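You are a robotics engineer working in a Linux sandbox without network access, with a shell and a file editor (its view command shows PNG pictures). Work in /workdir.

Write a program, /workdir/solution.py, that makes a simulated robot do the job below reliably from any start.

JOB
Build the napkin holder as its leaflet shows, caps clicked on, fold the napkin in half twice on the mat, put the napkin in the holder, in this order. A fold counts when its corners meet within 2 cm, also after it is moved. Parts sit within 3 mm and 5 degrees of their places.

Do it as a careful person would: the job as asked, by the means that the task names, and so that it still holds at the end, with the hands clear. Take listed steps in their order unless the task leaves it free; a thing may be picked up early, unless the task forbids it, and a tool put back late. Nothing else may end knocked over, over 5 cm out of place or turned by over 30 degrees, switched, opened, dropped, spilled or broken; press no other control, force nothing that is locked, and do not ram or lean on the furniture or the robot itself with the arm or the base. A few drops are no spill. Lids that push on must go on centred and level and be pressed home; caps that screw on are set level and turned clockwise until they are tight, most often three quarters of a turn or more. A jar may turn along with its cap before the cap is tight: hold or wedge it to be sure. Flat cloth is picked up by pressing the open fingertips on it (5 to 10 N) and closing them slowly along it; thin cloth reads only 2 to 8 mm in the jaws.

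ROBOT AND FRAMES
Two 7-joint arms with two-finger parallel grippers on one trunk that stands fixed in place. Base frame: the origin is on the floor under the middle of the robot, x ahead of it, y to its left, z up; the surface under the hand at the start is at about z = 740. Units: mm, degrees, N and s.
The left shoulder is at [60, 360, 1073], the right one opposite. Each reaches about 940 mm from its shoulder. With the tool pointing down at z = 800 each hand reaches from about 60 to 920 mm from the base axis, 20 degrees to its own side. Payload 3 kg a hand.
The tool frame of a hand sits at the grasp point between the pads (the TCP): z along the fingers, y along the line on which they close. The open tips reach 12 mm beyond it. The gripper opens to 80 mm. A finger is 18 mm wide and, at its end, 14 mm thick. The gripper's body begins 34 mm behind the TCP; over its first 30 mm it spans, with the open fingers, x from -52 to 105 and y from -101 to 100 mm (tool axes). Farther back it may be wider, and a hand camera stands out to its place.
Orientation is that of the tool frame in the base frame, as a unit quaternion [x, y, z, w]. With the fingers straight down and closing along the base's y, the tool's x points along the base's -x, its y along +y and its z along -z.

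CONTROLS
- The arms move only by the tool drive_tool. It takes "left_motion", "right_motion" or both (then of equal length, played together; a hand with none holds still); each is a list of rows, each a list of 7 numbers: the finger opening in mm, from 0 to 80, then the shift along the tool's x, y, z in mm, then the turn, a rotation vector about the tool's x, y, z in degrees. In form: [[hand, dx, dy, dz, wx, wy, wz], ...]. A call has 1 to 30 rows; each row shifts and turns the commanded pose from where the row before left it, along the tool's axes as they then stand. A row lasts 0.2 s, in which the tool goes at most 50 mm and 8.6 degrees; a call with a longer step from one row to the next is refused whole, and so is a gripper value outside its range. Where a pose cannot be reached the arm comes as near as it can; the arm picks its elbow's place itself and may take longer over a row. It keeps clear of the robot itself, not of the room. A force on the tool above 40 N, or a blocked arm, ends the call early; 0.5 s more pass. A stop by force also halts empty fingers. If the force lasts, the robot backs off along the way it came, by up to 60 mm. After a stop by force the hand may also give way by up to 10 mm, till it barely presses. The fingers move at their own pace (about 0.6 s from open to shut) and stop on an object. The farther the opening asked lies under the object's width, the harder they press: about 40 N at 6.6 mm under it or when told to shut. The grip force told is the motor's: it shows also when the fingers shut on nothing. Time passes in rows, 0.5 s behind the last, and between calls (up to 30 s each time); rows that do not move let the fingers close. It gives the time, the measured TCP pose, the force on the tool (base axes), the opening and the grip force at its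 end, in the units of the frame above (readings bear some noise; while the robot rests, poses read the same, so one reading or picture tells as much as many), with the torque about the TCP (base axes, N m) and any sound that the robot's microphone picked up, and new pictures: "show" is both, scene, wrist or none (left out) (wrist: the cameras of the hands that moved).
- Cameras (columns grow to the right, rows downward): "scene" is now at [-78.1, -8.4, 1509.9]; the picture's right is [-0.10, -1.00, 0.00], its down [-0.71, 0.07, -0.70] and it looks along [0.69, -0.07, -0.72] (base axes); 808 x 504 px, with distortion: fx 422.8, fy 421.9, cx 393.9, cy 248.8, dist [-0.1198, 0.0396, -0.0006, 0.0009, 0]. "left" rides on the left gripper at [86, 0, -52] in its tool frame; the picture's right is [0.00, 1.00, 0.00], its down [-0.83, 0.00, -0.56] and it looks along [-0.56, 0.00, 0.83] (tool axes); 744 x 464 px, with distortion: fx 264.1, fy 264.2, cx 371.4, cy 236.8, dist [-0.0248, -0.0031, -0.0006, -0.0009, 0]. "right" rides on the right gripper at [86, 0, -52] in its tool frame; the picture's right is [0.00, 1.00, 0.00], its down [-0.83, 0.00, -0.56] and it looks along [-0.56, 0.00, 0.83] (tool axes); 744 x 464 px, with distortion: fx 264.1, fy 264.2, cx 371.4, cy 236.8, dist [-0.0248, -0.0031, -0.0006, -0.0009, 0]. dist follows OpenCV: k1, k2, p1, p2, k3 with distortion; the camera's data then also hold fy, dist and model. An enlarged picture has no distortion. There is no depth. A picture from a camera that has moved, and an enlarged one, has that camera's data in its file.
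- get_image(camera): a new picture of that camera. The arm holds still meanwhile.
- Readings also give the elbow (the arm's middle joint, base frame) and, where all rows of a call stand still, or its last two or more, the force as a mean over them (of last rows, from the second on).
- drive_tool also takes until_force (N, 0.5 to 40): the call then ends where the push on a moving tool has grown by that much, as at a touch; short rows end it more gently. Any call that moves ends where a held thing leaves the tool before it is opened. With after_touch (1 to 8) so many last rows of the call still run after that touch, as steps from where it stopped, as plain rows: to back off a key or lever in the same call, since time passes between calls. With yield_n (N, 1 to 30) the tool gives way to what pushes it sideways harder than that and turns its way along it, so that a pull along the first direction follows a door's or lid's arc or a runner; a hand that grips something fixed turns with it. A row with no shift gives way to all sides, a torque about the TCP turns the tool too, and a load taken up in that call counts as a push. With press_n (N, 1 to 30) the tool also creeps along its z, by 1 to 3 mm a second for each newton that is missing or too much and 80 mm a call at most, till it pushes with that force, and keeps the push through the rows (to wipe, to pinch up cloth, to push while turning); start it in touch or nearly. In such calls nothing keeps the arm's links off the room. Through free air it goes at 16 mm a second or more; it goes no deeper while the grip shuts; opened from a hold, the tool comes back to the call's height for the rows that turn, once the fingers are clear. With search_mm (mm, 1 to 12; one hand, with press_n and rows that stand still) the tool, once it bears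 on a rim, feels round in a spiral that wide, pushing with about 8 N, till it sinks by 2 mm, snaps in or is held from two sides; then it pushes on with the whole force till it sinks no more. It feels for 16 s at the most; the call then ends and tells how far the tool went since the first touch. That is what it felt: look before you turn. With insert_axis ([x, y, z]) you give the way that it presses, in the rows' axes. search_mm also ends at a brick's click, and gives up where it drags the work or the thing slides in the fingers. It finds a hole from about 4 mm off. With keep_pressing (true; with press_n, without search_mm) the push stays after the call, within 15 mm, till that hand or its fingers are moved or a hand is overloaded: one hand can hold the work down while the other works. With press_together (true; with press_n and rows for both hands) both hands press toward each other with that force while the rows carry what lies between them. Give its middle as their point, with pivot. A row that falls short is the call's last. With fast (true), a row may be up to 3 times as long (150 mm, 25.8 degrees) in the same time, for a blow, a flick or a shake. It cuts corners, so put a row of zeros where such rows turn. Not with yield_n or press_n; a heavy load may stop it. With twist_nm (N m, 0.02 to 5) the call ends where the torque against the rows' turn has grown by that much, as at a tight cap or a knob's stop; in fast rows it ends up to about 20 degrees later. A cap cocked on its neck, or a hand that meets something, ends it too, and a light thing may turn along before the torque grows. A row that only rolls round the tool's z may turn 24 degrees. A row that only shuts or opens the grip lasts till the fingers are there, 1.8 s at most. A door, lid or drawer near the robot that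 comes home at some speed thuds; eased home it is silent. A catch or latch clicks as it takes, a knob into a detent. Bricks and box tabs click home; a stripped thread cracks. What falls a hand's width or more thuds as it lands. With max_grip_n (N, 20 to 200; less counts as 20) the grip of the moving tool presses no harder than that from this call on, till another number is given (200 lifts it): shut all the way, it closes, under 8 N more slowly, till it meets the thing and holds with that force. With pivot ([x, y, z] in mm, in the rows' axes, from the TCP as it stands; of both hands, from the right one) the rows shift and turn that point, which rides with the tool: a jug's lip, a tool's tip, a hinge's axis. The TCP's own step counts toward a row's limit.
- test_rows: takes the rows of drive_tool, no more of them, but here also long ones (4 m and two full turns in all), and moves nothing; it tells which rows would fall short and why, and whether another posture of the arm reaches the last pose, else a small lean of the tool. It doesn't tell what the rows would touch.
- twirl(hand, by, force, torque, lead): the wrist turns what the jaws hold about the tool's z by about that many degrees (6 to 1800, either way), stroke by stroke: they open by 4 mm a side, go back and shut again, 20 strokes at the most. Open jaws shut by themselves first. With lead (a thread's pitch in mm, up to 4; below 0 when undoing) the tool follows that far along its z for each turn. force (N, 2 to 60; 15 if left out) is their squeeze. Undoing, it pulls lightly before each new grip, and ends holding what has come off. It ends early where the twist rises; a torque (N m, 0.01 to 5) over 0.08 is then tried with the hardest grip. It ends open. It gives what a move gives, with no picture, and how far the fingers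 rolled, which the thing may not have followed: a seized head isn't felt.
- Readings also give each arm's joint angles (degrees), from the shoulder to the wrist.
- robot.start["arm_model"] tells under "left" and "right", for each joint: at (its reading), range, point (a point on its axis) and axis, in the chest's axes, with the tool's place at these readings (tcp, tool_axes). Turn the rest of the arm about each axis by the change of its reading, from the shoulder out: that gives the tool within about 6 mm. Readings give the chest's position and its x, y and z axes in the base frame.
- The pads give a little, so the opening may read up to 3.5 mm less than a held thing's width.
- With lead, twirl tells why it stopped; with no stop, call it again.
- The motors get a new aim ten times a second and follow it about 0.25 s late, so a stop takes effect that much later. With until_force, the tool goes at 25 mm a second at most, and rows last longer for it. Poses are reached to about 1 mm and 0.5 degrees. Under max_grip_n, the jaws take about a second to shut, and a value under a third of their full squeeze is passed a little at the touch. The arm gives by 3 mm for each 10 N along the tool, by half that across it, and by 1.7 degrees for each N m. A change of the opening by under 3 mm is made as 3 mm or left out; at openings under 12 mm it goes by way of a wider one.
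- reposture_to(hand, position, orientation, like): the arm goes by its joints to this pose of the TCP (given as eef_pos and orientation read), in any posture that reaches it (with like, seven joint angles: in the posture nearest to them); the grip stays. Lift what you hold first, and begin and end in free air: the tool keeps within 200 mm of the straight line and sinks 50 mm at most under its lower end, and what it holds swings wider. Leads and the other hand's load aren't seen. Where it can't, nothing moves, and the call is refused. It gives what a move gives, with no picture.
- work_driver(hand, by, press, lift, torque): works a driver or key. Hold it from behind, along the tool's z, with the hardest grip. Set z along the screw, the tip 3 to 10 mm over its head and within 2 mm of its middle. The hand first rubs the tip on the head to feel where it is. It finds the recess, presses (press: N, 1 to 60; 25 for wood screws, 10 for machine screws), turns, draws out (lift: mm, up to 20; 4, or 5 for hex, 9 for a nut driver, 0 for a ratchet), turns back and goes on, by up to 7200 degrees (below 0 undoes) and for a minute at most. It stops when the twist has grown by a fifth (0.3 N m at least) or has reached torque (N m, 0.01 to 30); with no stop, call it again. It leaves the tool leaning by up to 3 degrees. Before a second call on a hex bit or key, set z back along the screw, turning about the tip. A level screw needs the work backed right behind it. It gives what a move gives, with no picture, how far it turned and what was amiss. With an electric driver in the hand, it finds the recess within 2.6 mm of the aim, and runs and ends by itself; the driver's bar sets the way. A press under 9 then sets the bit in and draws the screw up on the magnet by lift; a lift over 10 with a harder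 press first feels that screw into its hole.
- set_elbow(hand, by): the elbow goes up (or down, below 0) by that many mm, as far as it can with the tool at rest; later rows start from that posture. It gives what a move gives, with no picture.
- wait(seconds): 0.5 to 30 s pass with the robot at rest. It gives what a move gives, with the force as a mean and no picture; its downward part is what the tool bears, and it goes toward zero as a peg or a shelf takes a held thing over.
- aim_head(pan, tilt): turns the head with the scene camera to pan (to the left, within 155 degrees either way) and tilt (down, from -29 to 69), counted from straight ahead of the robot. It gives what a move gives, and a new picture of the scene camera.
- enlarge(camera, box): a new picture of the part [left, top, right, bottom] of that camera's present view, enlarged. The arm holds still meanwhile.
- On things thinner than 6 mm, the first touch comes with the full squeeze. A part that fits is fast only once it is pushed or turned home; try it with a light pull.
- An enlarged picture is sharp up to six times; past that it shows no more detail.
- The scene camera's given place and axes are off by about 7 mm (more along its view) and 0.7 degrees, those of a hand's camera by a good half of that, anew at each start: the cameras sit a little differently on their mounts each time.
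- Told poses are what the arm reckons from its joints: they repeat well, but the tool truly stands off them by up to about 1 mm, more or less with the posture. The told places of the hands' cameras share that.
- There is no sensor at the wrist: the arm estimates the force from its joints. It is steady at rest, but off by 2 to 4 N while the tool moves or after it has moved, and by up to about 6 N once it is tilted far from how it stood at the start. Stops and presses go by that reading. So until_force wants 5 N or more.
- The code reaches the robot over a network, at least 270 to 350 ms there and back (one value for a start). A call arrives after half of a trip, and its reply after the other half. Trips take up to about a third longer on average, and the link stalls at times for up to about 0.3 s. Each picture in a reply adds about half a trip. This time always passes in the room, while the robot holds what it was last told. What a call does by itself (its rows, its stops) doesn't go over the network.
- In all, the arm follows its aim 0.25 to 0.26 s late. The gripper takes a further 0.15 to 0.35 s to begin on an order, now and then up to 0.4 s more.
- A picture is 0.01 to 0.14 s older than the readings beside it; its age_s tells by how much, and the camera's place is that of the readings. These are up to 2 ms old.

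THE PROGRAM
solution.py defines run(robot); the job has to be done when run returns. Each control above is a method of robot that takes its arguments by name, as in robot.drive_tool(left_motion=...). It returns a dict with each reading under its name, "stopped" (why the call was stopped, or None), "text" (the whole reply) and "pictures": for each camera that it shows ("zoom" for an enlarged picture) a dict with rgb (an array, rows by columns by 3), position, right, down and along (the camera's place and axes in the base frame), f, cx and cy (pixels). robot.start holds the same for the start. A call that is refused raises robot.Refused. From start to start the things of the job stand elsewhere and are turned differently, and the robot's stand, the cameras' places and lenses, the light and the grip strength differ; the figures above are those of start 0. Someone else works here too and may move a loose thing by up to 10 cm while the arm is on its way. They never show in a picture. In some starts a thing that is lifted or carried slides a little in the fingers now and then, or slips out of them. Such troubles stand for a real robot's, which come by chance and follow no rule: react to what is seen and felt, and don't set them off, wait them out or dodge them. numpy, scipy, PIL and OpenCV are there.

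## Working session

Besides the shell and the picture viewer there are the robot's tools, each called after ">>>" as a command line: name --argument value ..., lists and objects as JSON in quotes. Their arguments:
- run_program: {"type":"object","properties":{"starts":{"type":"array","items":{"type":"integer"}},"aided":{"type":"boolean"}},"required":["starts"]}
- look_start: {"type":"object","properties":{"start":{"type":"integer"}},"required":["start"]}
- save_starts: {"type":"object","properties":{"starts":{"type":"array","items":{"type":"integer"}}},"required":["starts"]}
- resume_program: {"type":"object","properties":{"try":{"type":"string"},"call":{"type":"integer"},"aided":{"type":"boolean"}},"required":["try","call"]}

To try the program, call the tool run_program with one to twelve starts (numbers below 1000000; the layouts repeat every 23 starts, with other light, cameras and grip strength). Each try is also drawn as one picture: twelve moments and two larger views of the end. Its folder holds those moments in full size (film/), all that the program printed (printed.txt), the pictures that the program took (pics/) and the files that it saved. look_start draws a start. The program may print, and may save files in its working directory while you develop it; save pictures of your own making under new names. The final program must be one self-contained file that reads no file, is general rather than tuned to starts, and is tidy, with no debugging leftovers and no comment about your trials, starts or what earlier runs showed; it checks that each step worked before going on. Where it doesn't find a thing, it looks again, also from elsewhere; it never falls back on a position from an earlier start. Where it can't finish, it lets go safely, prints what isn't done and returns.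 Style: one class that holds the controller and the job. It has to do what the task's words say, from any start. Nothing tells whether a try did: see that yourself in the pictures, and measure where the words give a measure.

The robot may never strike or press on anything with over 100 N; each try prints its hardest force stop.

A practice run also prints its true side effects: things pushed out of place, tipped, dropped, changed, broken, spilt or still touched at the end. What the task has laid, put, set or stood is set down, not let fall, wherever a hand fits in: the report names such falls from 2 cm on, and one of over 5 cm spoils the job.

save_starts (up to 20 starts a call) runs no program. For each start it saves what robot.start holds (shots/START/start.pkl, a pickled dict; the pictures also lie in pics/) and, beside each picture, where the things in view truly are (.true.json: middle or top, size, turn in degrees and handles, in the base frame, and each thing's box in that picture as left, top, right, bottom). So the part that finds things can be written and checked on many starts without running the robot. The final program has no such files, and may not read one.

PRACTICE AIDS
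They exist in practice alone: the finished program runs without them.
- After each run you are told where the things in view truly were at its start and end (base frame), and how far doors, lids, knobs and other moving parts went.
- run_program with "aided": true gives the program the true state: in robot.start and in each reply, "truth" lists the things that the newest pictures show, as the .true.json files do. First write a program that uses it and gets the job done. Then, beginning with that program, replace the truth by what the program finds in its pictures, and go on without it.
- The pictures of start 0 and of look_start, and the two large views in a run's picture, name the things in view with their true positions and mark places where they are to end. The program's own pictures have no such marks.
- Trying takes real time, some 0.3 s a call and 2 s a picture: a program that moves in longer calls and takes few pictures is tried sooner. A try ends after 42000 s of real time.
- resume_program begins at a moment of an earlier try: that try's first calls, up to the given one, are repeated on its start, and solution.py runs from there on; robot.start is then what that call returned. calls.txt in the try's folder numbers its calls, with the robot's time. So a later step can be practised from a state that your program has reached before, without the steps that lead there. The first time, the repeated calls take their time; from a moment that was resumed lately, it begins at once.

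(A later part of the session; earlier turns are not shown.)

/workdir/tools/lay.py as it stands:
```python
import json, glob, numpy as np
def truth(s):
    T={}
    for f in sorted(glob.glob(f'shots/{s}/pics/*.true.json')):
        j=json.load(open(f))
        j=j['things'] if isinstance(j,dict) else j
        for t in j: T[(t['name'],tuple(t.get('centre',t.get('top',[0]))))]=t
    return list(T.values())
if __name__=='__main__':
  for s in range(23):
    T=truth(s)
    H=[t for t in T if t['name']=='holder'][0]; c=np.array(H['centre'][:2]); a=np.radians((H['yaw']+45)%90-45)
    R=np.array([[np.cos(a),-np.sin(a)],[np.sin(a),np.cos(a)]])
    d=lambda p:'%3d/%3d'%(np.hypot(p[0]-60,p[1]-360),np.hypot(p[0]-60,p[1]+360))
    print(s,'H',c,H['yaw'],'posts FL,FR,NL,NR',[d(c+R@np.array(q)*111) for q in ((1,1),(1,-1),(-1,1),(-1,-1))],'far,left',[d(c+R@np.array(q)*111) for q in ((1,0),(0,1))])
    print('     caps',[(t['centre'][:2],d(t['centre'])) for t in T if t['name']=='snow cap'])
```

```bash
cd /workdir; ls; wc -l src/*.py; cat src/34_napkin.py
```

```text
__pycache__
dev
dev.sh
fallback1.py
mk.sh
pics
runs
shots
solution.py
src
src_bak_ctx_a
src_bak_ctx_b
src_old1
src_old2
start0
tools
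v
    39 src/00_head.py
   127 src/10_geo.py
    91 src/20_cam.py
   244 src/25_models.py
   234 src/27_find.py
   137 src/28_arm.py
   415 src/30_job.py
   294 src/32_build.py
   371 src/34_napkin.py
    25 src/39_run.py
  1977 total

    # ------------------------------------------------------------ the napkin

    def see_napkin(self):
        """Measures the napkin's corners from above, and the first time also the mat."""
        for attempt in range(2):
            if self.napkin is None or attempt:
                spotted = (find_napkin(masked(view, grown(self.built_boxes(), 15)), (600, 200), (340, 480)) for view in self.overviews())
                self.napkin = next((found[0] for found in spotted if found), self.napkin)
            if self.napkin is None:
                break
            middle = self.napkin.mean(0)
            for view in self.views('left', middle - (40, 0, 0), heights=(1070,)):
                self.holder_has_moved(view)
                view = masked(view, grown(self.built_boxes(), 3))
                self.mat = find_mat(view) if self.mat is None else self.mat
                found = find_napkin(view, middle[:2], 330)
                if found and self.mat is not None:
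                    self.napkin = found[0]
                    return found[1]
        raise Trouble("the napkin isn't found")

    def sheets(self):
        """For each way to face the napkin: a frame in its middle with y along a mid line, and its half sizes."""
        for k in range(4):
            a, b, c, d = np.roll(self.napkin, k, 0)
            along, across = (b + c - a - d) / 2, (c + d - a - b) / 2
            yield frame(self.napkin.mean(0), spin(bearing(across) - 90)), norm(along) / 2, norm(across) / 2

    def insets_on(self, sheet, insets):
        """How far inside the sheet's sides each hand takes it."""
        return {hand: insets[0] if SIDE[hand] * sheet[:3, 1] @ self.open_side > 0.7 else insets[1] for hand in HANDS}

    def grip_on(self, sheet, width, insets=HOLDING):
        """The frame between the hands on the sheet's y axis, and half their distance."""
        left, right = (width - inset for inset in self.insets_on(sheet, insets).values())
        return sheet @ frame((0, (left - right) / 2, 0)), (left + right) / 2

    def draw(self, sheet):
        """The motion by which a folded napkin is drawn toward its closed side while it is pinched."""
        return frame(-DRAW * np.sign(sheet[:3, 1] @ self.open_side) * sheet[:3, 1])

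    def room_for_cloth(self, outline):
        """How far an outline on the table keeps from the holder and from the table's rim."""
        points = (outline + (np.roll(outline, -1, 0) - outline) * np.linspace(0, 1, 7)[:-1, None, None]).reshape(-1, 3)
        holder = np.abs(apply(inverse(self.holder), points)[:, :2]).max(1).min() - BASE_HALF
        return min(holder, outline[:, 0].min() - TABLE_FRONT, self.mat[1, 3] + MAT_HALF + 100 - outline[:, 1].max())

    def plan_press(self, hand, spots, motions, obstacles):
        """The cost and pose for a hand to press on one of these spots, the first being best, and follow the motions."""
        options = []
        for (rank, spot), lean, yaw in itertools.product(enumerate(spots), (0, 10, 20, 28), range(-180, 180, 30)):
            pose = tool(at(spot, TABLE + 14 + 0.4 * lean), yaw, lean, bearing(spot - shoulder(hand)))
            effort = max(strain(hand, motion @ pose) for motion in (motions[0], motions[-1]))
            options.append((rank + lean / 5 + effort / 5 + abs(twist(hand, motions[len(motions) // 2] @ pose)) / 100, pose))
        return cheapest(options, lambda pose: max(crowding(motion @ pose, 20, obstacles) + strain(hand, motion @ pose) / 50
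                                                  for motion in motions), enough=4)

    def plan_pinch(self):
        """Where to pinch the next crease, and how to slide the napkin first if the hands can't get at it.
        Returns one of the sheets, and the hands' ways for sliding or None."""
        obstacles, options = self.obstacles(), []
        room = min(self.room_for_cloth(self.napkin), 12) - 2
        for sheet, length, width in self.sheets():
            for angle in range(-100, 101, 10):
                yaw = wrap(yaw_of(sheet) + angle)
                if width > 1.5 * length or abs(yaw) > 45:
                    continue
                for dx, dy in itertools.product(range(-300, 61, 20), range(-120, 121, 20)):
                    distance = pair_distance(frame(sheet[:3, 3] + (dx, dy, 0), spin(yaw)), width - HOLDING[1])
                    effort = 3 + abs(angle) / 15 + np.hypot(dx, dy) / 60 + (max(0, distance - 735) / 15) ** 2
                    if distance < (765 if any((angle, dx, dy)) else 785):
                        options.append(((yaw / 25) ** 2 + effort * any((angle, dx, dy)),
                                        dict(sheet=sheet, length=length, width=width, angle=angle, shift=vec(dx, dy, 0))))

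        def extra_cost(option):
            sheet, length, width = option['sheet'], option['length'], option['width']
            motions = slide(sheet[:3, 3], option['shift'], option['angle'])
            grip, half = self.grip_on(sheet, width)
            drawn = motions[-1] @ self.draw(sheet)
            if any(self.room_for_cloth(apply(motion, self.napkin)) < room for motion in (drawn, *motions)):
                return np.inf
            cost = max(pair_cost(hand_pair(motion @ grip, half, height), 50, obstacles) for motion, height in ((motions[-1], 13), (drawn, 18)))
            if cost == np.inf or not (option['angle'] or option['shift'].any()):
                return cost
            option['ways'] = {}
            for hand in HANDS:
                if self.folds:
                    end = np.sign(sheet[1, 0]) * SIDE[hand]
                    spots = [(end * (length - inset), 0, 0) for inset in (30, 55)]
                else:
                    spots = [(back - length, SIDE[hand] * (width - inset), 0) for back in (25, 65) for inset in (25, 55, 85)]
                effort, pose = self.plan_press(hand, apply(sheet, spots), motions, obstacles)
                if pose is None:
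                    return np.inf
                cost, option['ways'][hand] = cost + effort, [motion @ pose for motion in motions]
            return cost + max(arms_cost(dict(zip(HANDS, poses))) for poses in zip(*option['ways'].values()))

        _, option = cheapest(options, extra_cost, enough=6)
        if option is None:
            corner, middle = min(self.napkin, key=lambda corner: corner[0]), self.napkin.mean(0)
            motions = slide(middle, vec(min(380 - corner[0], -20), np.clip(self.mat[1, 3] + 30 - middle[1], -80, 80), 0), 0)
            _, pose = self.plan_press('left', [corner + 40 * unit(middle - corner)], motions, obstacles)
            if pose is None or corner[0] < 340:
                raise Trouble("the hands can't get at the napkin")
            return None, {'left': [motion @ pose for motion in motions]}
        return (option['sheet'], option['length'], option['width']), option.get('ways')

    def hover_over_napkin(self, poses, opening):
        """Brings the hands over these poses. Returns whether the napkin still lies where it was measured."""
        self.grip = dict.fromkeys(HANDS, float(opening))
        if len(poses) > 1:
            apart = poses['left'][:3, 3] - poses['right'][:3, 3]
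            spread = unit(apart) * max(0, 150 - norm(apart) / 2)
            self.travel({hand: within_reach(hand, raised(shifted(pose, SIDE[hand] * spread), TRAVEL)) for hand, pose in poses.items()})
            for hand in HANDS:
                self.swing_elbow(hand, 50)
            self.move({hand: [raised(pose, HOVER + 15)] for hand, pose in poses.items()})
        else:
            self.travel({hand: raised(pose, HOVER + 15) for hand, pose in poses.items()})
        others = {hand: moved_boxes(self.pose(other), hand_boxes(opening)) for hand, other in zip(HANDS, HANDS[::-1])}
        return all(napkin_lies_at(masked(self.look(hand), grown(self.built_boxes() + others[hand], 5)), self.napkin) for hand in poses)

    def drag(self, ways):
        """Slides the napkin with the fingertips pressed on it."""
        if not self.hover_over_napkin({hand: way[0] for hand, way in ways.items()}, 20):
            return
        self.move({hand: [shifted(way[0], (0, 0, 25)), shifted(way[0], (0, 0, 3))] for hand, way in ways.items()}, step=20)
        self.hold_still(ways, 5, press_n=4)
        self.drive({hand: [raised(pose, self.pose(hand)[2, 3]) for pose in way[1:]] for hand, way in ways.items()}, step=20, press_n=4)
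        motion = ways['left'][-1] @ inverse(ways['left'][0])
        self.napkin = apply(motion, self.napkin)
        self.crease, self.open_side = motion[:3, :3] @ self.crease, motion[:3, :3] @ self.open_side
        self.rise(HANDS, 860)

    def plan_stow(self, half):
        """Where to release the napkin in the holder, to which side of the hands it is to lie, and their path."""
        obstacles, options = self.obstacles(above=TABLE + FLOOR + 9), []
        square = frame(at(self.holder[:3, 3], TABLE + FLOOR), spin(wrap(yaw_of(self.holder), 90)))
        for way, aside, lowest in itertools.product((1, -1), range(-8, 9, 4), range(16, 53, 4)):
            release = square @ frame((-way * 70, aside, 0))
            path = [(ahead, max(height, lowest)) for ahead, height in HOLDER_PATH]
            options.append((lowest + (max(0, pair_distance(release, half) - 740) / 15) ** 2, (release, way, path)))
        _, option = cheapest(options, lambda option: path_cost(*option, half, obstacles), enough=40)
        if option is None:
            raise Trouble("the hands can't reach into the holder")
        return option

    def plan_lay(self, half):
        """Where on the mat to release the folded napkin, and to which side of the hands it is to lie."""
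        obstacles, options = self.obstacles(), []
        for way, yaw in itertools.product((1, -1), range(-50, 51, 10)):
            later = (yaw / 30) ** 2 + 100 * (way < 0) if self.folds else ((abs(yaw) - 25) / 9) ** 2 + 100 * (way > 0)
            for x, y in itertools.product(range(-130, 131, 10), repeat=2):
                release = frame(apply(self.mat, (x, y, 0)), spin(yaw)) @ frame((-way * sum(SPAN) / 2, 0, 0))
                overhang = np.abs(apply(inverse(self.mat), cloth_outline(release, way, half))[:, :2]).max() - MAT_HALF
                distance = pair_distance(release, half)
                if overhang < 25 and (distance < 790 or not self.folds):
                    cost = (max(0, overhang + 8) / 6) ** 2 + (max(0, distance - 740) / 15) ** 2 + distance / 200
                    cost += (max(0, pair_distance(release, half, way * MAT_PATH[0][0]) - 760) / 40) ** 2
                    options.append((later + cost, (release, way)))

        def extra_cost(option):
            room = self.room_for_cloth(cloth_outline(*option, half, MAT_PATH[0][0]))
            if room < 12:
                return np.inf
            return path_cost(*option, MAT_PATH, half, obstacles) + (max(0, 45 - room) / 6) ** 2

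        _, option = cheapest(options, extra_cost, enough=30)
        if option is None:
            raise Trouble('there is no room on the mat')
        return option

    def move_pair(self, stations, half, hands=HANDS, **options):
        """Takes the hands through stations of (frame on the table, ahead, height)."""
        pairs = [hand_pair(grip, half, height, ahead) for grip, ahead, height in stations]
        self.move({hand: [pair[hand] for pair in pairs] for hand in hands}, **options)

    def fit_to_edges(self, grip, half, insets, ends, trust=False):
        """Corrects the hands' places by a close look from each at the napkin's side under the fingers and at its
        ends, which should lie so far ahead. With `trust`, half of these edges may be unclear."""
        self.move_pair([(grip, 0, 50)], half, step=20)
        places = []
        for hand, inset in self.insets_on(grip, insets).items():
            view, place = masked(self.look(hand), grown(self.built_boxes(), 2)), grip @ frame((0, SIDE[hand] * half, 0))
            sides = [edge_offset(view, place @ frame((-np.sign(end) * 29, SIDE[hand] * inset, 0), spin(90 * SIDE[hand])), 19) for end in ends]
            beyond = [edge_offset(view, place @ frame((end, SIDE[hand] * (inset - 26), 0), spin(180 * (end < 0))), 18) for end in ends]
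            if (sides + beyond).count(None) > trust * len(ends):
                raise Trouble("the napkin's edge isn't where it was")
            ahead = np.mean([np.sign(end) * offset for end, offset in zip(ends, beyond)]) if None not in beyond else 0
            places.append(apply(place, (ahead, SIDE[hand] * min(side or 0 for side in sides), 0)))
        left, right = places
        return frame((left + right) / 2, spin(bearing(left - right) - 90)), norm(left - right) / 2

    def press_on(self, grip, half):
        self.move_pair([(grip, 0, 20)], half, step=20, tolerance=2.5)
        self.move_pair([(grip, 0, 16)], half, step=5, tolerance=2.5)
        self.hold_still(HANDS, 4, press_n=7, keep_pressing=True)

    def gather(self, hands, *openings):
        """Moves the jaws slowly to these openings in turn while the fingertips press on the cloth."""
        for opening in openings:
            for _ in range(3):
                ramps = {hand: np.linspace(self.grip[hand], opening, 1 + max(1, round(abs(self.grip[hand] - opening) / 4.2))) for hand in hands}
                count = max(map(len, ramps.values()))
                rows = {hand + '_motion': [[float(w)] + [0] * 6 for w in np.pad(ramp, (2, count + 1 - len(ramp)), 'edge')] for hand, ramp in ramps.items()}
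                stopped = self.call('drive_tool', **rows, press_n=7, keep_pressing=True)['stopped']
                self.grip.update({hand: float(np.clip(self.width(hand), opening, 80) if stopped else opening) for hand in hands})
                if not stopped:
                    break
            else:
                raise Trouble("the jaws don't gather the cloth")

    def pinch_one_layer(self, grip, half):
        """Raises a ridge along the open napkin's mid line with both hands, and takes it."""
        self.press_on(grip, half)
        self.gather(HANDS, 26, 0)
        if min(map(self.width, HANDS)) < 1:
            self.gather(HANDS, 50)
            self.misses += 1
            raise Trouble("the jaws don't hold the napkin")
        return grip, half

    def pinch_two_layers(self, grip, half, insets):
        """Raises a ridge along the folded napkin's mid line. Fingertips gather both layers only on its closed side.
        When the napkin is drawn by that side, its halves swing in, and both layers rise between the other jaws."""
        hold, spread = self.grip_on(grip, half, np.subtract(HOLDING, insets))
        leader, follower = sorted(HANDS, key=lambda hand: SIDE[hand] * grip[:3, 1] @ self.open_side)
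        self.press_on(grip, half)
        self.gather([leader], 26, 16)
        self.move_pair([(grip, 0, 24)], half, [leader], step=8)
        self.set_grip([leader], 30)
        if self.clamp([leader], hold, spread, self.holds_cloth):
            self.gather([follower], 42)
            self.move_pair([(hold, 0, 22)], spread, step=6)
            hold, self.napkin = self.draw(grip) @ hold, apply(self.draw(grip), self.napkin)
            self.move_pair([(hold, 0, 22)], spread, step=8)
            self.set_grip(HANDS, 30)
            if self.clamp(HANDS, hold, spread, self.holds_four_layers):
                return hold, spread + TAUT
        self.press_on(hold, spread)
        self.gather(HANDS, 72)
        self.misses += 1
        raise Trouble("the ridge doesn't hold all the layers")

    def clamp(self, hands, grip, half, holds):
        """Lowers the open jaws round a ridge or crease, clear of the table, shuts them slowly on its faces and
        lifts it a little. Returns whether they hold it as they should and keep it; if not, they open again."""
        wide = int(self.grip[hands[0]])
        self.move_pair([(grip, 0, 23)], half, hands, step=8)
        self.move_pair([(grip, 0, 18)], half, hands, step=4)
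        rows = [[opening] + [0] * 6 for opening in (*range(wide - 6, 11, -6), 2, 2, 2)]
        self.call('drive_tool', **{hand + '_motion': rows for hand in hands})
        self.grip.update(dict.fromkeys(hands, 2.0))
        taken = {hand: self.width(hand) for hand in hands}
        if all(map(holds, hands)):
            self.move_pair([(grip, 0, 36)], half, hands, step=8)
            if all(holds(hand) and self.width(hand) > taken[hand] - 0.9 for hand in hands):
                return True
            self.move_pair([(grip, 0, 21)], half, hands, step=4)
        self.set_grip(hands, wide)
        return False

    def holds_four_layers(self, hand):
        """Whether the jaws read four layers. On the closed side, which they may squeeze flat, none can be missing."""
        on_open_side = self.pose(hand)[:3, 0] @ self.open_side > 0
        return self.holds_cloth(hand) and 3 * on_open_side < self.width(hand) < 7

    def holds_cloth(self, hand):
        return self.grip[hand] < 3 and self.width(hand) > 1 and self.reading[hand + '_finger_force'] > 1.2

    def take_crease(self):
        """Takes the last crease, which bulges up from the mat, with both hands."""
        self.see_napkin()
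        sheet, length, width = max((s for s in self.sheets() if s[0][0, 0] > 0), key=lambda s: abs(s[0][:3, 0] @ self.crease))
        way = -np.sign(sheet[:3, 0] @ self.crease)
        grip, half = self.grip_on(sheet @ frame((-way * (length - CREASE_DEPTH), 0, 0)), width)
        if pair_cost(hand_pair(grip, half, 16), 42, self.obstacles()) == np.inf:
            raise Trouble("the hands can't get at the crease")
        in_place = self.hover_over_napkin(hand_pair(grip, half, 0), 42)
        grip, half = self.fit_to_edges(grip, half, HOLDING, [-way * CREASE_DEPTH], trust=in_place)
        for _ in range(2):
            if self.clamp(HANDS, grip, half, self.holds_four_layers if self.folds == 2 else self.holds_cloth):
                return grip, half + TAUT
        raise Trouble("the jaws don't hold all the layers")

    def carry_cloth(self, grip, half, goal, height):
        """Lifts the held napkin till it hangs free, and carries it over to this frame on the table."""
        if self.pose('left')[2, 3] < TABLE + 110:
            self.move_pair([(grip, 0, 110), (grip, 0, height)], half, step=15, tolerance=6)
        motions = slide(grip[:3, 3], at(goal[:3, 3] - grip[:3, 3], 0), wrap(yaw_of(goal) - yaw_of(grip)))
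        self.move_pair([(motion @ grip, 0, height) for motion in motions[1:]], half, step=18)
        self.open_side = motions[-1][:3, :3] @ self.open_side

    def lay_cloth(self, half, release, way, path):
        """Lays the hanging napkin down along the path, opens the jaws and lifts the hands."""
        stations = [(release, way * ahead, height) for ahead, height in path]
        self.move_pair(stations[:1], half, step=18)
        self.hold_still(HANDS, 3)
        if not all(map(self.holds_cloth, HANDS)):
            raise Trouble('the napkin has slipped from the jaws')
        self.move_pair([station for station in stations[1:] if abs(station[1]) > 25], half, step=12)
        self.move_pair([station for station in stations[1:] if abs(station[1]) <= 25], half, step=6)
        self.set_grip(HANDS, 12)
        self.move_pair([(release, 0, path[-1][1] + 24)], half, step=5, opening=30)
        self.napkin, self.crease = cloth_outline(release, way, half), -way * release[:3, 0]
        self.rise(HANDS, 870)

    def lay_on_mat(self, grip, half, release, way):
        self.carry_cloth(grip, half, release @ frame((way * MAT_PATH[0][0], 0, 0)), 205)
        self.lay_cloth(half, release, way, MAT_PATH)

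    def fold(self):
        """Lifts the napkin by its mid line and lays it down doubled. After a miss, it tries nearer the edges."""
        insets = vec(*GATHERING[self.folds]) / (1 + self.misses % 2)
        for _ in range(6):
            self.see_napkin()
            chosen, ways = self.plan_pinch()
            if ways:
                self.drag(ways)
                continue
            sheet, length, width = chosen
            if self.hover_over_napkin(hand_pair(*self.grip_on(sheet, width, insets), 0), 50):
                break
        else:
            raise Trouble("the napkin can't be brought within reach")
        release, way = self.plan_lay(self.grip_on(sheet, width)[1])
        grip, half = self.fit_to_edges(*self.grip_on(sheet, width, insets), insets, (-length, length), trust=True)
        grip, half = self.pinch_two_layers(grip, half, insets) if self.folds else self.pinch_one_layer(grip, half)
        self.lay_on_mat(grip, half, release, way)
        self.folds, self.misses = self.folds + 1, 0
        if self.folds == 1:
            self.open_side = -self.crease

    def lies_folded(self):
        """Whether the napkin's outline is a clean rectangle of the size that its folds should give it."""
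        return self.see_napkin() > 0.85 and has_sides(self.napkin, NAPKIN / 2, NAPKIN / self.folds)

    def lay_again(self):
        """Lifts an untidy fold by its crease, which lets the layers hang straight, and lays it on the mat anew."""
        grip, half = self.take_crease()
        self.lay_on_mat(grip, half, *self.plan_lay(half))

    def lies_in_holder(self, view):
        """Whether this view shows a square of cloth within the holder's walls, as large as the folded napkin with its bulge."""
        places, cloth, _ = napkin_plan(masked(view, grown(self.built_boxes()[1:], 3)), self.holder[:2, 3], 220, TABLE + FLOOR)
        spots, side = np.float32(apply(inverse(self.holder), places[cloth])[:, :2]), NAPKIN / 2 + 6
        return cloth.any() and np.abs(spots).max() < POST_AT and has_sides(cv2.boxPoints(cv2.minAreaRect(spots)), side, side)

    def stow(self):
        """Takes the folded napkin by its last crease and lays it into the holder."""
        self.measure_holder('right')
        grip, half = self.take_crease()
        for _ in range(4):
            release, way, path = self.plan_stow(half)
            start = raised(release @ frame((way * path[0][0], 0, 0)), TABLE)
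            self.carry_cloth(grip, half, start, 255)
            grip = start
            if not any(self.holder_has_moved(self.look(hand)) for hand in HANDS):
                break
        self.lay_cloth(half, release, way, path)
        self.stowed = any(map(self.lies_in_holder, self.views('right', self.holder[:3, 3], heights=(1000,))))
        if not self.stowed:
            raise Trouble("the napkin doesn't lie in the holder")

    def fold_and_stow(self):
        for folds in (1, 2):
            self.persist(self.fold, lambda: self.folds == folds, 10)
            self.persist(self.lay_again, self.lies_folded, 3)
            self.tidy_folds = folds
        self.persist(self.stow, lambda: self.stowed, 4)
```

```bash
cd /workdir; cat dev/s6.py; cat dev/lay.py; cat dev.sh mk.sh
```

```text
def main(job):
    global DRAW
    s = my_start(); out = []; job.survey(); obstacles = job.obstacles
    SEED, DRAW = [(8, 34), (14, 28), (0, 32), (8, 28)][s % 4]; out.append('V%d,%d' % (SEED, DRAW))
    def obs(*a, **k):
        keep = job.seated, job.capped; job.seated = job.capped = {0, 1, 2, 3}
        r = obstacles(*a, **k); job.seated, job.capped = keep; return r
    job.obstacles = obs; lay = job.lay_cloth; gather = job.gather; set_grip = job.set_grip
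    W = lambda hs=HANDS: '/'.join('%.1f' % job.width(h) for h in hs)
    def ti(self, *a): Exception.__init__(self, *a); out.append('!%s#%d' % (a[0][4:20], len(_LOG)))
    Trouble.__init__ = ti
    def gather2(hands, *o):
        if o == (42,):
            if SEED: gather(hands, 50 - SEED)
        else: gather(hands, *o)
    def set_grip2(hands, o):
        if len(hands) == 2 and _sys._getframe(1).f_code.co_name == 'pinch_two_layers':
            job.call('enlarge', camera='left', box=[272, 265, 472, 415]); out.append('@%d' % len(_LOG) + I(corners(job, job.pose('left'))[:, 1]))
        set_grip(hands, o)
    job.gather = gather2; job.set_grip = set_grip2
    def lay2(half, release, way, path):
        w = W(); lay(half, release, way, path); Z = corners(job, release)
        D = sorted(norm(a - b) for a, b in itertools.combinations(Z, 2))
        out.append('(%s) e%d%st%d' % (w, spread(Z), I(Z[:, 0] * way - 150), job.top) if job.folds else 'f%d' % D[1])
    job.lay_cloth = lay2
    try:
        job.persist(job.fold, lambda: job.folds == 2, 5)
        done = []
        def again(): job.lay_again(); done.append(1)
        job.persist(again, lambda: done, 2)
    except Trouble: pass
    finally: open('summary.txt', 'w').write(' '.join(out))
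I = lambda a: str(np.round(a).astype(int).tolist()).replace(' ', '')
def corners(job, g=np.eye(4), cams=('left', 'right', 'scene')):
    for cam in cams:
        job.call('get_image', camera=cam); t = things(job, 'napkin')
        if t: break
    t = t[0]; job.top = t['top_z'] - g[2, 3]; return apply(inverse(g), np.array(t['own_corners'], float))
def spread(Z): return max(norm(a - b) for a in Z for b in Z)
START = ((255, 178), (238, 161))
PATHS = dict(A=MAT_PATH,
  B=START + ((180, 145), (140, 110), (95, 70), (55, 35), (35, 20)) + DRAG,
  C=START + ((200, 140), (160, 100), (120, 60), (90, 32), (70, 18), (60, 16), (24, 16), (3, 16), (0, 19)),
  D=START + ((180, 145), (140, 110), (95, 70), (55, 35), (35, 23), (24, 20), (0, 20)),
  E=START + ((200, 140), (160, 100), (120, 60), (90, 34), (70, 24), (24, 20), (0, 19)))
def trial(job, release, way, half, name, out, zoom=False):
    st = [(release, way * a, z) for a, z in PATHS[name]]
    job.move_pair(st[:1], half, step=18); job.hold_still(HANDS, 3); Z = corners(job, release); out.append('\n  %s H%s' % (name, I(178 - Z[:, 2])))
    job.move_pair([s for s in st[1:] if abs(s[1]) > 25], half, step=12, tolerance=8); Z = corners(job, release); out.append('x' + I(Z[:, 0] * way))
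    job.move_pair([s for s in st[1:] if abs(s[1]) <= 25], half, step=6, tolerance=8); Z = corners(job, release)
    out.append('e%d x%s ' % (spread(Z), I(Z[:, 0] * way)) + ' '.join('w%.1f F%d z%.0f' % (job.width(h), job.reading[h + '_contact_force'][2], job.pose(h)[2, 3]) for h in HANDS))
    if zoom: job.call('enlarge', camera='right', box=[272, 190, 472, 340])
#!/bin/bash
cd /workdir; cat src/*.py dev/spy.py "$@" > solution.py; python tools/undef.py solution.py
#!/bin/bash
cat "$@" > /workdir/solution.py
```

```bash
cd /workdir; cat src/00_head.py src/30_job.py src/39_run.py
```

```text
"""Builds the napkin holder, folds the napkin twice on the mat and lays it in the holder."""
import contextlib
import functools
import itertools

import cv2
import numpy as np
from scipy import ndimage
from scipy.spatial.transform import Rotation

HANDS = ('left', 'right')
SIDE = {'left': 1, 'right': -1}
DOWN = np.diag([-1.0, 1.0, -1.0])
TABLE, TABLE_FRONT, MAT_HALF = 740.0, 285.0, 205.0

# The kit, in mm. Heights count from the underside of each part.
BASE_HALF, FLOOR, POST_AT, POST_HALF, POST_TOP, PEG_TOP = 123.0, 8.0, 110.1, 12.0, 48.0, 56.0
PANEL_HALF, PANEL_THICK, PANEL_HIGH, RACK_FLOOR = 103.0, 6.0, 39.0, 4.0
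CAP_RADIUS, CAP_SIDE, CAP_HIGH = 10.8, 11.0, 20.0

# Colours as (log R/B, log G*G/(R*B)), once the camera's cast is taken out.
COLOURS = {'table': (-0.09, 0.31), 'wood': (0.61, 0.17), 'mat': (0.60, -0.08),
           'blue': (-0.27, 0.13), 'white': (0.05, 0.01), 'check': (-0.18, -0.09)}

# The arms: limits of reach and wrist turn, and heights of the TCP.
MOST_STRETCH, MOST_TWIST = 705.0, 146.0
TRAVEL, HOVER = 900.0, 835.0

# How far inside the napkin's sides the hands gather one layer, gather two, and hold a crease: on the open side of
# its first fold, and on any other. Each hand then draws a crease of several layers outward by TAUT.
GATHERING, HOLDING, TAUT = ((16.0, 16.0), (12.0, 3.0)), (12.0, 17.0), 3.0
NAPKIN, CREASE_DEPTH, DRAW = 336.0, 11.0, 32.0

# The hands lay the hanging napkin down along a path of (ahead, height). It starts shallow, so that the free edges
# trail instead of tucking under. A low drag at the end draws the layers even. The cloth then covers SPAN ahead.
DRAG = ((24, 16), (3, 16), (0, 19))
MAT_PATH = ((255, 178), (238, 161), (180, 145), (140, 124), (92, 86), (50, 48), (34, 22)) + DRAG
HOLDER_PATH = ((140, 185), (162, 178), (158, 162), (118, 146), (86, 120), (54, 84), (28, 46), (14, 22), (3, 16), (0, 19))
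SPAN = (-15, 152)


# ---------------------------------------------------------------- the job

class Trouble(Exception):
    """A step didn't work."""


class Misfit(Trouble):
    """A part is still held, but doesn't sit in the fingers as it should or doesn't go in."""


class NapkinJob:
    def __init__(self, robot):
        self.robot = robot
        self.reading = dict(robot.start)
        self.grip = dict.fromkeys(HANDS, 80.0)
        self.mount = {}
        self.cast = dict.fromkeys(HANDS + ('scene',), np.zeros(2))
        self.holder = self.leaflet = self.rack = self.fallen_cap = self.mat = self.napkin = None
        self.seated, self.capped, self.clicked = set(), set(), set()
        self.loose_panels, self.loose_caps, self.doubts = [], [], []
        self.held, self.snaps = {}, 0
        self.folds, self.tidy_folds, self.misses, self.stowed = 0, 0, 0, False
        self.crease = self.open_side = np.zeros(3)

    # ------------------------------------------------------------ moving

    def call(self, control, **arguments):
        reply = getattr(self.robot, control)(**arguments)
        self.reading.update(reply)
        self.snaps += 'snap' in str(reply.get('heard'))
        return reply

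    def pose(self, hand):
        return frame(self.reading[hand + '_eef_pos'], Rotation.from_quat(self.reading[hand + '_orientation']).as_matrix())

    def width(self, hand):
        return self.reading[hand + '_width']

    def drive(self, ways, step=40.0, opening=None, **options):
        """Moves the hands in step with each other through their lists of poses, and the jaws to `opening` meanwhile."""
        points = {hand: [way_point(hand, self.pose(hand))] for hand in ways}
        count = 0
        for goals in zip(*ways.values()):
            legs = {hand: way_point(hand, goal) - points[hand][-1] for hand, goal in zip(ways, goals)}
            rows = 1 + int(max(max(norm(leg[:3]) / step, (abs(leg[3]) + norm(leg[4:])) / 8) for leg in legs.values()))
            for hand, leg in legs.items():
                points[hand] += [points[hand][-1] + leg * k / rows for k in range(1, rows + 1)]
            count += rows
        openings = {hand: np.linspace(self.grip[hand], self.grip[hand] if opening is None else opening, count + 1)[1:] for hand in ways}
        self.grip.update({hand: float(openings[hand][-1]) for hand in ways})
        for first in range(0, count, 30):
            motions = {hand + '_motion': motion_rows(points[hand][first:first + 31], openings[hand][first:]) for hand in ways}
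            reply = self.call('drive_tool', **motions, **options)
            if reply['stopped']:
                break
        return reply

    def move(self, ways, step=40.0, tolerance=4.0, **options):
        """Like drive, but the hands have to get there. Cloth that settles in the jaws doesn't stop them."""
        for _ in range(3):
            stopped = self.drive(ways, step, **options)['stopped']
            if stopped and (self.held or 'left the tool' not in stopped):
                raise Trouble(f'a move was stopped: {stopped}')
            misfits = np.max([[misfit(self.pose(hand), goal) for goal in way] for hand, way in ways.items()], axis=0)
            ways = {hand: way[misfits[:, 0].argmin() if stopped else -1:] for hand, way in ways.items()}
            if misfits[-1].max() < tolerance:
                return
        if np.any(misfits[-1] > (tolerance + 4, tolerance + 2)):
            raise Trouble('a hand fell short of its goal')

    def travel(self, goals, **options):
        """Takes the hands up, across and down to their goals."""
        ways = {}
        for hand, goal in goals.items():
            start = self.pose(hand)
            low = TRAVEL if norm(start[:2, 3] - goal[:2, 3]) > 30 or misfit(start, goal)[1] > 10 else 0
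            ways[hand] = [raised(start, max(start[2, 3], low)), raised(goal, max(goal[2, 3], low)), goal]
        self.move(ways, **options)

    def hold_still(self, hands, rows=1, **options):
        return self.call('drive_tool', **{hand + '_motion': [[self.grip[hand]] + [0] * 6] * rows for hand in hands}, **options)

    def set_grip(self, hands, opening):
        self.grip.update(dict.fromkeys(hands, float(opening)))
        self.hold_still(hands, 2)

    def rise(self, hands, z=HOVER):
        """Draws the hands straight up, slowly at first."""
        low = [hand for hand in hands if self.pose(hand)[2, 3] < z - 5]
        if low:
            self.move({hand: [raised(self.pose(hand), z)] for hand in low}, step=15)

    def swing_elbow(self, hand, swing):
        """Gives the arm a posture with the upper arm turned outward by about this angle; the tool ends where it is."""
        angles, pose = self.reading[hand + '_joint angles'], self.pose(hand)
        if angles[1] < 0 or not -20 < angles[2] - swing < 40:
            inward = -SIDE[hand] * bearing(pose[:3, 3] - shoulder(hand))
            like = (inward - 0.7 * swing, 35, swing, angles[3], -0.6 * swing, angles[5], twist(hand, pose) - 45 + 0.4 * swing)
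            with contextlib.suppress(self.robot.Refused):
                self.call('reposture_to', hand=hand, position=self.reading[hand + '_eef_pos'],
                          orientation=self.reading[hand + '_orientation'], like=[float(angle) for angle in like])

    def park(self, *hands):
        rests = {hand: tool((480, 700 * SIDE[hand], 1020), 0) for hand in hands}
        away = {hand: rest for hand, rest in rests.items() if misfit(self.pose(hand), rest)[0] > 20}
        if away:
            self.travel(away)
        for hand in away:
            self.swing_elbow(hand, 15)

    def make_room_for(self, hand):
        self.park(*(other for other in HANDS if other != hand))

    # ------------------------------------------------------------ looking

    def look(self, camera):
        picture = self.call('get_image', camera=camera)['pictures'][camera]
        tint = tints(picture['rgb'])
        self.cast[camera] = colour_cast(tint, self.cast[camera])
        tint[..., :2] -= self.cast[camera]
        view = dict(picture, tint=tint, smooth=cv2.GaussianBlur(np.float32(picture['rgb']), (0, 0), 0.6),
                    camera=nudged(camera_pose(picture), self.mount.get(camera, np.zeros(6))),
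                    covered=np.zeros(tint.shape[:2], np.float32))
        if camera == 'scene':
            return view
        view.update(tool=self.pose(camera), opening=self.width(camera))
        view = masked(view, moved_boxes(view['tool'], grown(hand_boxes(0)[6:7], 4)))
        view['body'] = view['covered']
        return masked(view, moved_boxes(view['tool'], grown(finger_boxes(view['opening']), 4)))

    def views(self, hand, point, yaw=0.0, heights=(930, 1060)):
        """Views of a place from above, then from higher up and from either side."""
        self.make_room_for(hand)
        for aside, z in [(0, z) for z in heights] + [(130, heights[-1]), (-130, heights[-1])]:
            place = at(point, z) + spin(yaw) @ (0.3 * (865 - z), aside, 0)
            self.travel({hand: within_reach(hand, tool(place, yaw))})
            yield self.look(hand)

    def overviews(self):
        """Views of the table from the head, with the hands out of the way."""
        self.park(*HANDS)
        for pan, tilt in ((0, 47), (-22, 50), (22, 50), (0, 60)):
            self.call('aim_head', pan=pan, tilt=tilt)
            yield self.look('scene')

    def track_holder(self, view, spans=(8, 8, 2, 0.4)):
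        """The holder's pose in this view if it is about where it was, else None."""
        pose, support = track(view, holder_outline(self.seated, self.capped), self.holder, spans, tilt=0.3)
        if support < 0.72:
            return None
        self.holder = levelled(pose, TABLE)
        return frame(pose[:3, 3], self.holder[:3, :3])

    def spot_holder(self, view):
        """Takes the holder's rough place from a view that shows it anywhere."""
        rough = find_holder(view)
        if rough is not None:
            before = 0 if self.holder is None else yaw_of(self.holder)
            self.holder = frame(rough[:3, 3], spin(before + wrap(yaw_of(rough) - before, 90)))
        return rough is not None

    def follow_holder(self, view):
        """Whether this view shows the holder, where it was or elsewhere. Its place is then taken from the view."""
        before = self.holder
        if self.track_holder(view, (8, 8, 2, 2)) is not None:
            return True
        if self.spot_holder(view) and self.track_holder(view, (20, 20, 2, 4)) is not None:
            return True
        self.holder = before
        return False

    def holder_has_moved(self, view):
        """Whether this view shows the holder elsewhere. Only then is its place taken from the view."""
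        before = self.holder
        if self.follow_holder(view) and np.greater(misfit(before, self.holder), (7, 3)).any():
            return True
        self.holder = before
        return False

    def measure_holder(self, hand):
        """Looks at the holder from above; the first time, this also calibrates the hand's camera."""
        self.make_room_for(hand)
        for attempt in range(5):
            if self.holder is None or attempt in (2, 4):
                if not any(self.spot_holder(view) for view in self.overviews()):
                    break
            yaw = wrap(yaw_of(self.holder), 90)
            view = next(self.views(hand, self.holder[:3, 3], yaw, heights=(930 if attempt != 1 else 1000,)))
            if hand in self.mount and self.follow_holder(view):
                return view
            if self.spot_holder(view) and hand not in self.mount:
                mount, pose, support = calibrate(view, self.holder, holder_outline(self.seated, self.capped))
                if support > 0.75 and norm(pose[:2, 3] - view['tool'][:2, 3]) < 180:
                    self.mount[hand], self.holder = mount, levelled(pose, TABLE)
                    return dict(view, camera=nudged(view['camera'], mount))
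        raise Trouble("the holder isn't found")

    def built_boxes(self):
        """The holder with what is on it so far."""
        parts = [panel_box(slot_frame(side)) for side in self.seated] + [cap_box(cap_frame(k)) for k in self.capped]
        return moved_boxes(self.holder, holder_boxes() + parts)

    def leaflet_boxes(self):
        if self.leaflet is None:
            return []
        return [box(self.leaflet @ frame((-3, 0, 0), turn((0, 27, 0))), (0, 1), (-500, 400), (0, 200))]

    def obstacles(self, but=None, above=TABLE):
        """Points on everything over this height that the hands have to keep clear of."""
        boxes = self.built_boxes() + self.leaflet_boxes()
        boxes += [panel_box(pose) for _, pose in self.loose_panels if pose is not but]
        boxes += [cap_box(pose) for pose in self.loose_caps if pose is not but]
        points = surface_points(boxes)
        return points[points[:, 2] > above + 1]

    def ground(self, place):
        """The point on the table or on the holder's floor at this place."""
        return at(place, TABLE + FLOOR * (np.abs(apply(inverse(self.holder), place)[:2]).max() < BASE_HALF))

    def survey(self):
        """Finds the holder, which way its grain runs, and the leaflet that stands behind it."""
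        for hand in HANDS:
            view = self.measure_holder(hand)
        if not grain_runs_along_x(view, self.holder):
            self.holder = self.holder @ frame((0, 0, 0), spin(90))
        self.see_caps()

    def see_panels(self, view):
        """Lists the panels that stand in the rack, as this view shows them."""
        view = masked(view, grown(self.built_boxes(), 3) + self.leaflet_boxes())
        found = []
        for colour in ('blue', 'white'):
            for rough in find_panels(view, colour, view['tool'][:2, 3], 260)[:5]:
                pose, support = track(view, panel_outline(), rough, (8, 3, 1, 2))
                doubted = any(norm(pose[:2, 3] - place[:2]) < 12 for place in self.doubts)
                if support > 0.85 and panel_colour(view, pose) == colour and not doubted:
                    found.append((colour, levelled(pose, TABLE + RACK_FLOOR)))
        self.loose_panels = found

    def panels_in_rack(self, colour, wanted):
        """Looks till it sees so many panels of this colour in the rack, and for the rack too if need be."""
        for attempt in range(2):
            if self.rack is None or attempt:
                near = self.holder[:2, 3] - (0, 200)
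                spotted = (find_panels(masked(view, grown(self.built_boxes(), 25)), colour, near, (250, 300))
                           for view in self.overviews())
                self.rack = next((poses[0][:3, 3] for poses in spotted if poses), at(near, TABLE))
            for view in self.views('right', self.rack, heights=(910, 1000)):
                self.see_panels(view)
                panels = [pose for name, pose in self.loose_panels if name == colour]
                if len(panels) >= wanted:
                    self.rack = np.mean([pose[:3, 3] for _, pose in self.loose_panels], axis=0)
                    return panels
        return panels

    def search(self):
        """For each of several places near the holder: the place, and views of it from all round."""
        for shift in ((0, -60, 0), (0, -260, 0), (-170, -100, 0), (0, 140, 0), (170, -100, 0)):
            place = self.holder[:3, 3] + shift
            yaws = bearing(place - shoulder('right')) + vec(-70, 45, 160)
            yield place, [next(self.views('right', place, yaw, heights=(1030,))) for yaw in yaws]

    def find_stray(self, colour):
        """The pose of a panel that is neither in the rack nor in its slots."""
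        known = grown(self.built_boxes()[1:] + [panel_box(pose) for _, pose in self.loose_panels], 2)
        panels = (find_fallen_panel([masked(view, known) for view in views], colour, place) for place, views in self.search())
        return next((panel for panel in panels if panel is not None), None)

    def caps_in(self, view, middle, half, fallen=False):
        """The caps that stand on the table or on the holder's floor in this part of a view,
        and if asked those that lie on their side."""
        view = masked(view, grown(self.built_boxes()[1:], 1))
        guesses = [(cap_outline, np.eye(4), 0, 0)] + [(lying_cap_outline, ON_ITS_SIDE, yaw, 15) for yaw in range(0, 360 * fallen, 30)]
        found = []
        for rough in find_caps(view, middle, half):
            fits = []
            for outline, posture, yaw, span in guesses:
                pose, support = track(view, outline, frame(self.ground(rough), spin(yaw)), (6, 6, 0.3, span))
                fits.append((support - 0.05 * bool(span), levelled(pose, self.ground(pose[:3, 3])[2]) @ posture))
            support, pose = max(fits, key=lambda pair: pair[0])
            if all(norm(rough[:2] - place[:2]) > 15 for place in self.doubts):
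                found.append((support + stands_out_white(view, pose), pose))
        return distinct([pose for score, pose in sorted(found, key=lambda pair: -pair[0]) if score > 1.62], 15)

    def see_caps(self):
        """Lists the loose caps, and notes where the leaflet stands."""
        middle, wanted = self.holder[:3, 3] + (130, 0, 0), 4 - len(self.capped)
        self.loose_caps = []
        for view in self.views('right', middle, heights=(950, 1040)):
            leaflet = find_leaflet(view, middle)
            self.leaflet = self.leaflet if leaflet is None else leaflet
            self.loose_caps = distinct(self.loose_caps + self.caps_in(view, middle[:2] - (50, 0), (280, 400)), 15)[:wanted]
            if len(self.loose_caps) == wanted and self.leaflet is not None:
                break
        if not self.loose_caps:
            caps = (cap for place, views in self.search() for view in views for cap in self.caps_in(view, place[:2], 240, fallen=True))
            self.loose_caps = [frame(self.ground(apply(cap, (0, 0, CAP_HIGH / 2)))) for cap in itertools.islice(caps, 1)]

    # ------------------------------------------------------------ handling parts

    def pick(self, hand, part, locate, grasp, opening, widths):
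        """Takes the part that stands at this pose. `locate(view, pose)` gives its pose in a close view,
        `grasp` is the tool's pose on the part, and `widths` what the jaws should then read."""
        self.make_room_for(hand)
        self.grip[hand] = float(opening)
        for _ in range(4):
            self.travel({hand: raised(part @ grasp, HOVER)})
            part = locate(self.look(hand), part)
            if misfit(self.pose(hand), raised(part @ grasp, HOVER))[0] < 6:
                break
        else:
            raise Trouble("the part doesn't stay where it is")
        goal = part @ grasp
        self.move({hand: [raised(goal, 822)]}, step=10, tolerance=1.5)
        self.move({hand: [goal]}, step=10, tolerance=1.5, until_force=9)
        self.take(hand, part, widths)
        self.rise([hand], 850)

    def take(self, hand, part, widths):
        """Shuts the jaws on the part at this pose, which should read between these widths."""
        opening, held = self.grip[hand], inverse(self.pose(hand)) @ part
        self.set_grip([hand], 0)
        if not widths[0] < self.width(hand) < widths[1]:
            self.set_grip([hand], opening)
            raise Trouble('the jaws missed the part')
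        self.held[hand] = held

    def set_down(self, hand):
        """Lowers the held part till it bears on the middle of the holder's floor, askew to the walls. Returns its pose."""
        self.rise([hand], TRAVEL)
        grasp = inverse(self.held[hand])
        stances = [frame((0, 0, FLOOR), spin(side + skew)) @ grasp for side in range(0, 360, 90) for skew in (-25, 25)]
        stance = min(stances, key=lambda pose: strain(hand, self.holder @ pose) + misfit(self.pose(hand), self.holder @ pose)[1] / 100)
        for _ in range(3):
            goal = self.holder @ stance
            self.travel({hand: shifted(goal, (0, 0, 100))})
            if self.track_holder(self.look(hand), (8, 8, 2, 2)) is None:
                self.measure_holder(hand)
            if misfit(goal, self.holder @ stance)[0] < 10:
                break
        self.move({hand: [shifted(goal, (0, 0, 45))]}, step=15)
        self.drive({hand: [shifted(goal, (0, 0, -8))]}, step=3, until_force=10)
        return goal @ self.held[hand]

    def line_up(self, hand, shape, above, locate_held):
        """Brings the held part to the pose `above` on the holder, by pictures that show both.
        Returns the holder's pose as the last picture shows it."""
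        hover = 30
        for _ in range(10):
            self.travel({hand: shifted(self.holder @ above, (0, 0, hover)) @ inverse(self.held[hand])}, step=40 if hover else 12)
            view = self.look(hand)
            self.held[hand] = inverse(view['tool']) @ locate_held(view, view['tool'] @ self.held[hand])
            view = masked(view, grown([shape(view['tool'] @ self.held[hand])], 1))
            holder = self.track_holder(view) if hover else self.track_holder(view, (2.5, 2.5, 1, 0.2))
            if holder is None:
                self.rise([hand], TRAVEL)
                self.measure_holder(hand)
                hover = 30
            elif hover:
                hover = 0
            else:
                return holder
        raise Misfit("the part can't be lined up with the holder")

    def settle(self, hand, goal, tolerance):
        """Corrects the tool till it stands this close to the goal, sideways."""
        for _ in range(6):
            if norm(self.pose(hand)[:2, 3] - goal[:2, 3]) < tolerance:
                break
            self.drive({hand: [goal]}, step=10)

    def loosen(self, hand, opening):
        """Takes the load off the tool, then opens the jaws."""
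        for _ in range(4):
            push = self.reading[hand + '_contact_force'][2]
            if push < 5:
                break
            self.drive({hand: [shifted(self.pose(hand), (0, 0, 0.3 * push))]}, step=2)
        self.set_grip([hand], opening)
        del self.held[hand]

    def let_go(self, hand):
        self.loosen(hand, self.width(hand) + 14)
        self.rise([hand], 850)

    def free_hands(self):
        """Sets down whatever the hands still hold, and lifts them clear."""
        for hand in list(self.held):
            try:
                if self.width(hand) > 3:
                    self.set_down(hand)
                    self.let_go(hand)
            except Trouble as trouble:
                print(trouble)
        self.held.clear()
        holding = list(filter(self.holds_cloth, HANDS))
        if holding:
            self.drive({hand: [raised(self.pose(hand), TABLE + 24)] for hand in holding}, step=12, until_force=10)
            self.set_grip(holding, 36)
        self.rise(HANDS, TRAVEL)

    def persist(self, step, done, tries):
        """Repeats a step till it is done."""
        for attempt in range(tries + 1):
            try:
                if done():
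                    return
                if attempt < tries:
                    step()
            except (Trouble, self.robot.Refused) as trouble:
                print(trouble)
                self.free_hands()
        raise Trouble('a step failed again and again')

    # ------------------------------------------------------------ the whole job

    def left_to_do(self):
        counts = ((4 - len(self.seated), 'panel(s) to slot in'), (4 - len(self.clicked), 'cap(s) to click on'),
                  (2 - self.tidy_folds, 'fold(s) to make'), (1 - self.stowed, 'napkin to lay in the holder'))
        return ', '.join(f'{count} {what}' for count, what in counts if count)

    def run(self):
        try:
            self.persist(self.survey, lambda: len(self.mount) == 2, 3)
            self.build()
            self.fold_and_stow()
        except (Trouble, self.robot.Refused) as trouble:
            print(trouble)
        try:
            self.free_hands()
            self.park(*HANDS)
        except (Trouble, self.robot.Refused) as trouble:
            print(trouble)
        print(f'Not done: {self.left_to_do()}.' if self.left_to_do() else 'Done.')


def run(robot):
    NapkinJob(robot).run()
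```

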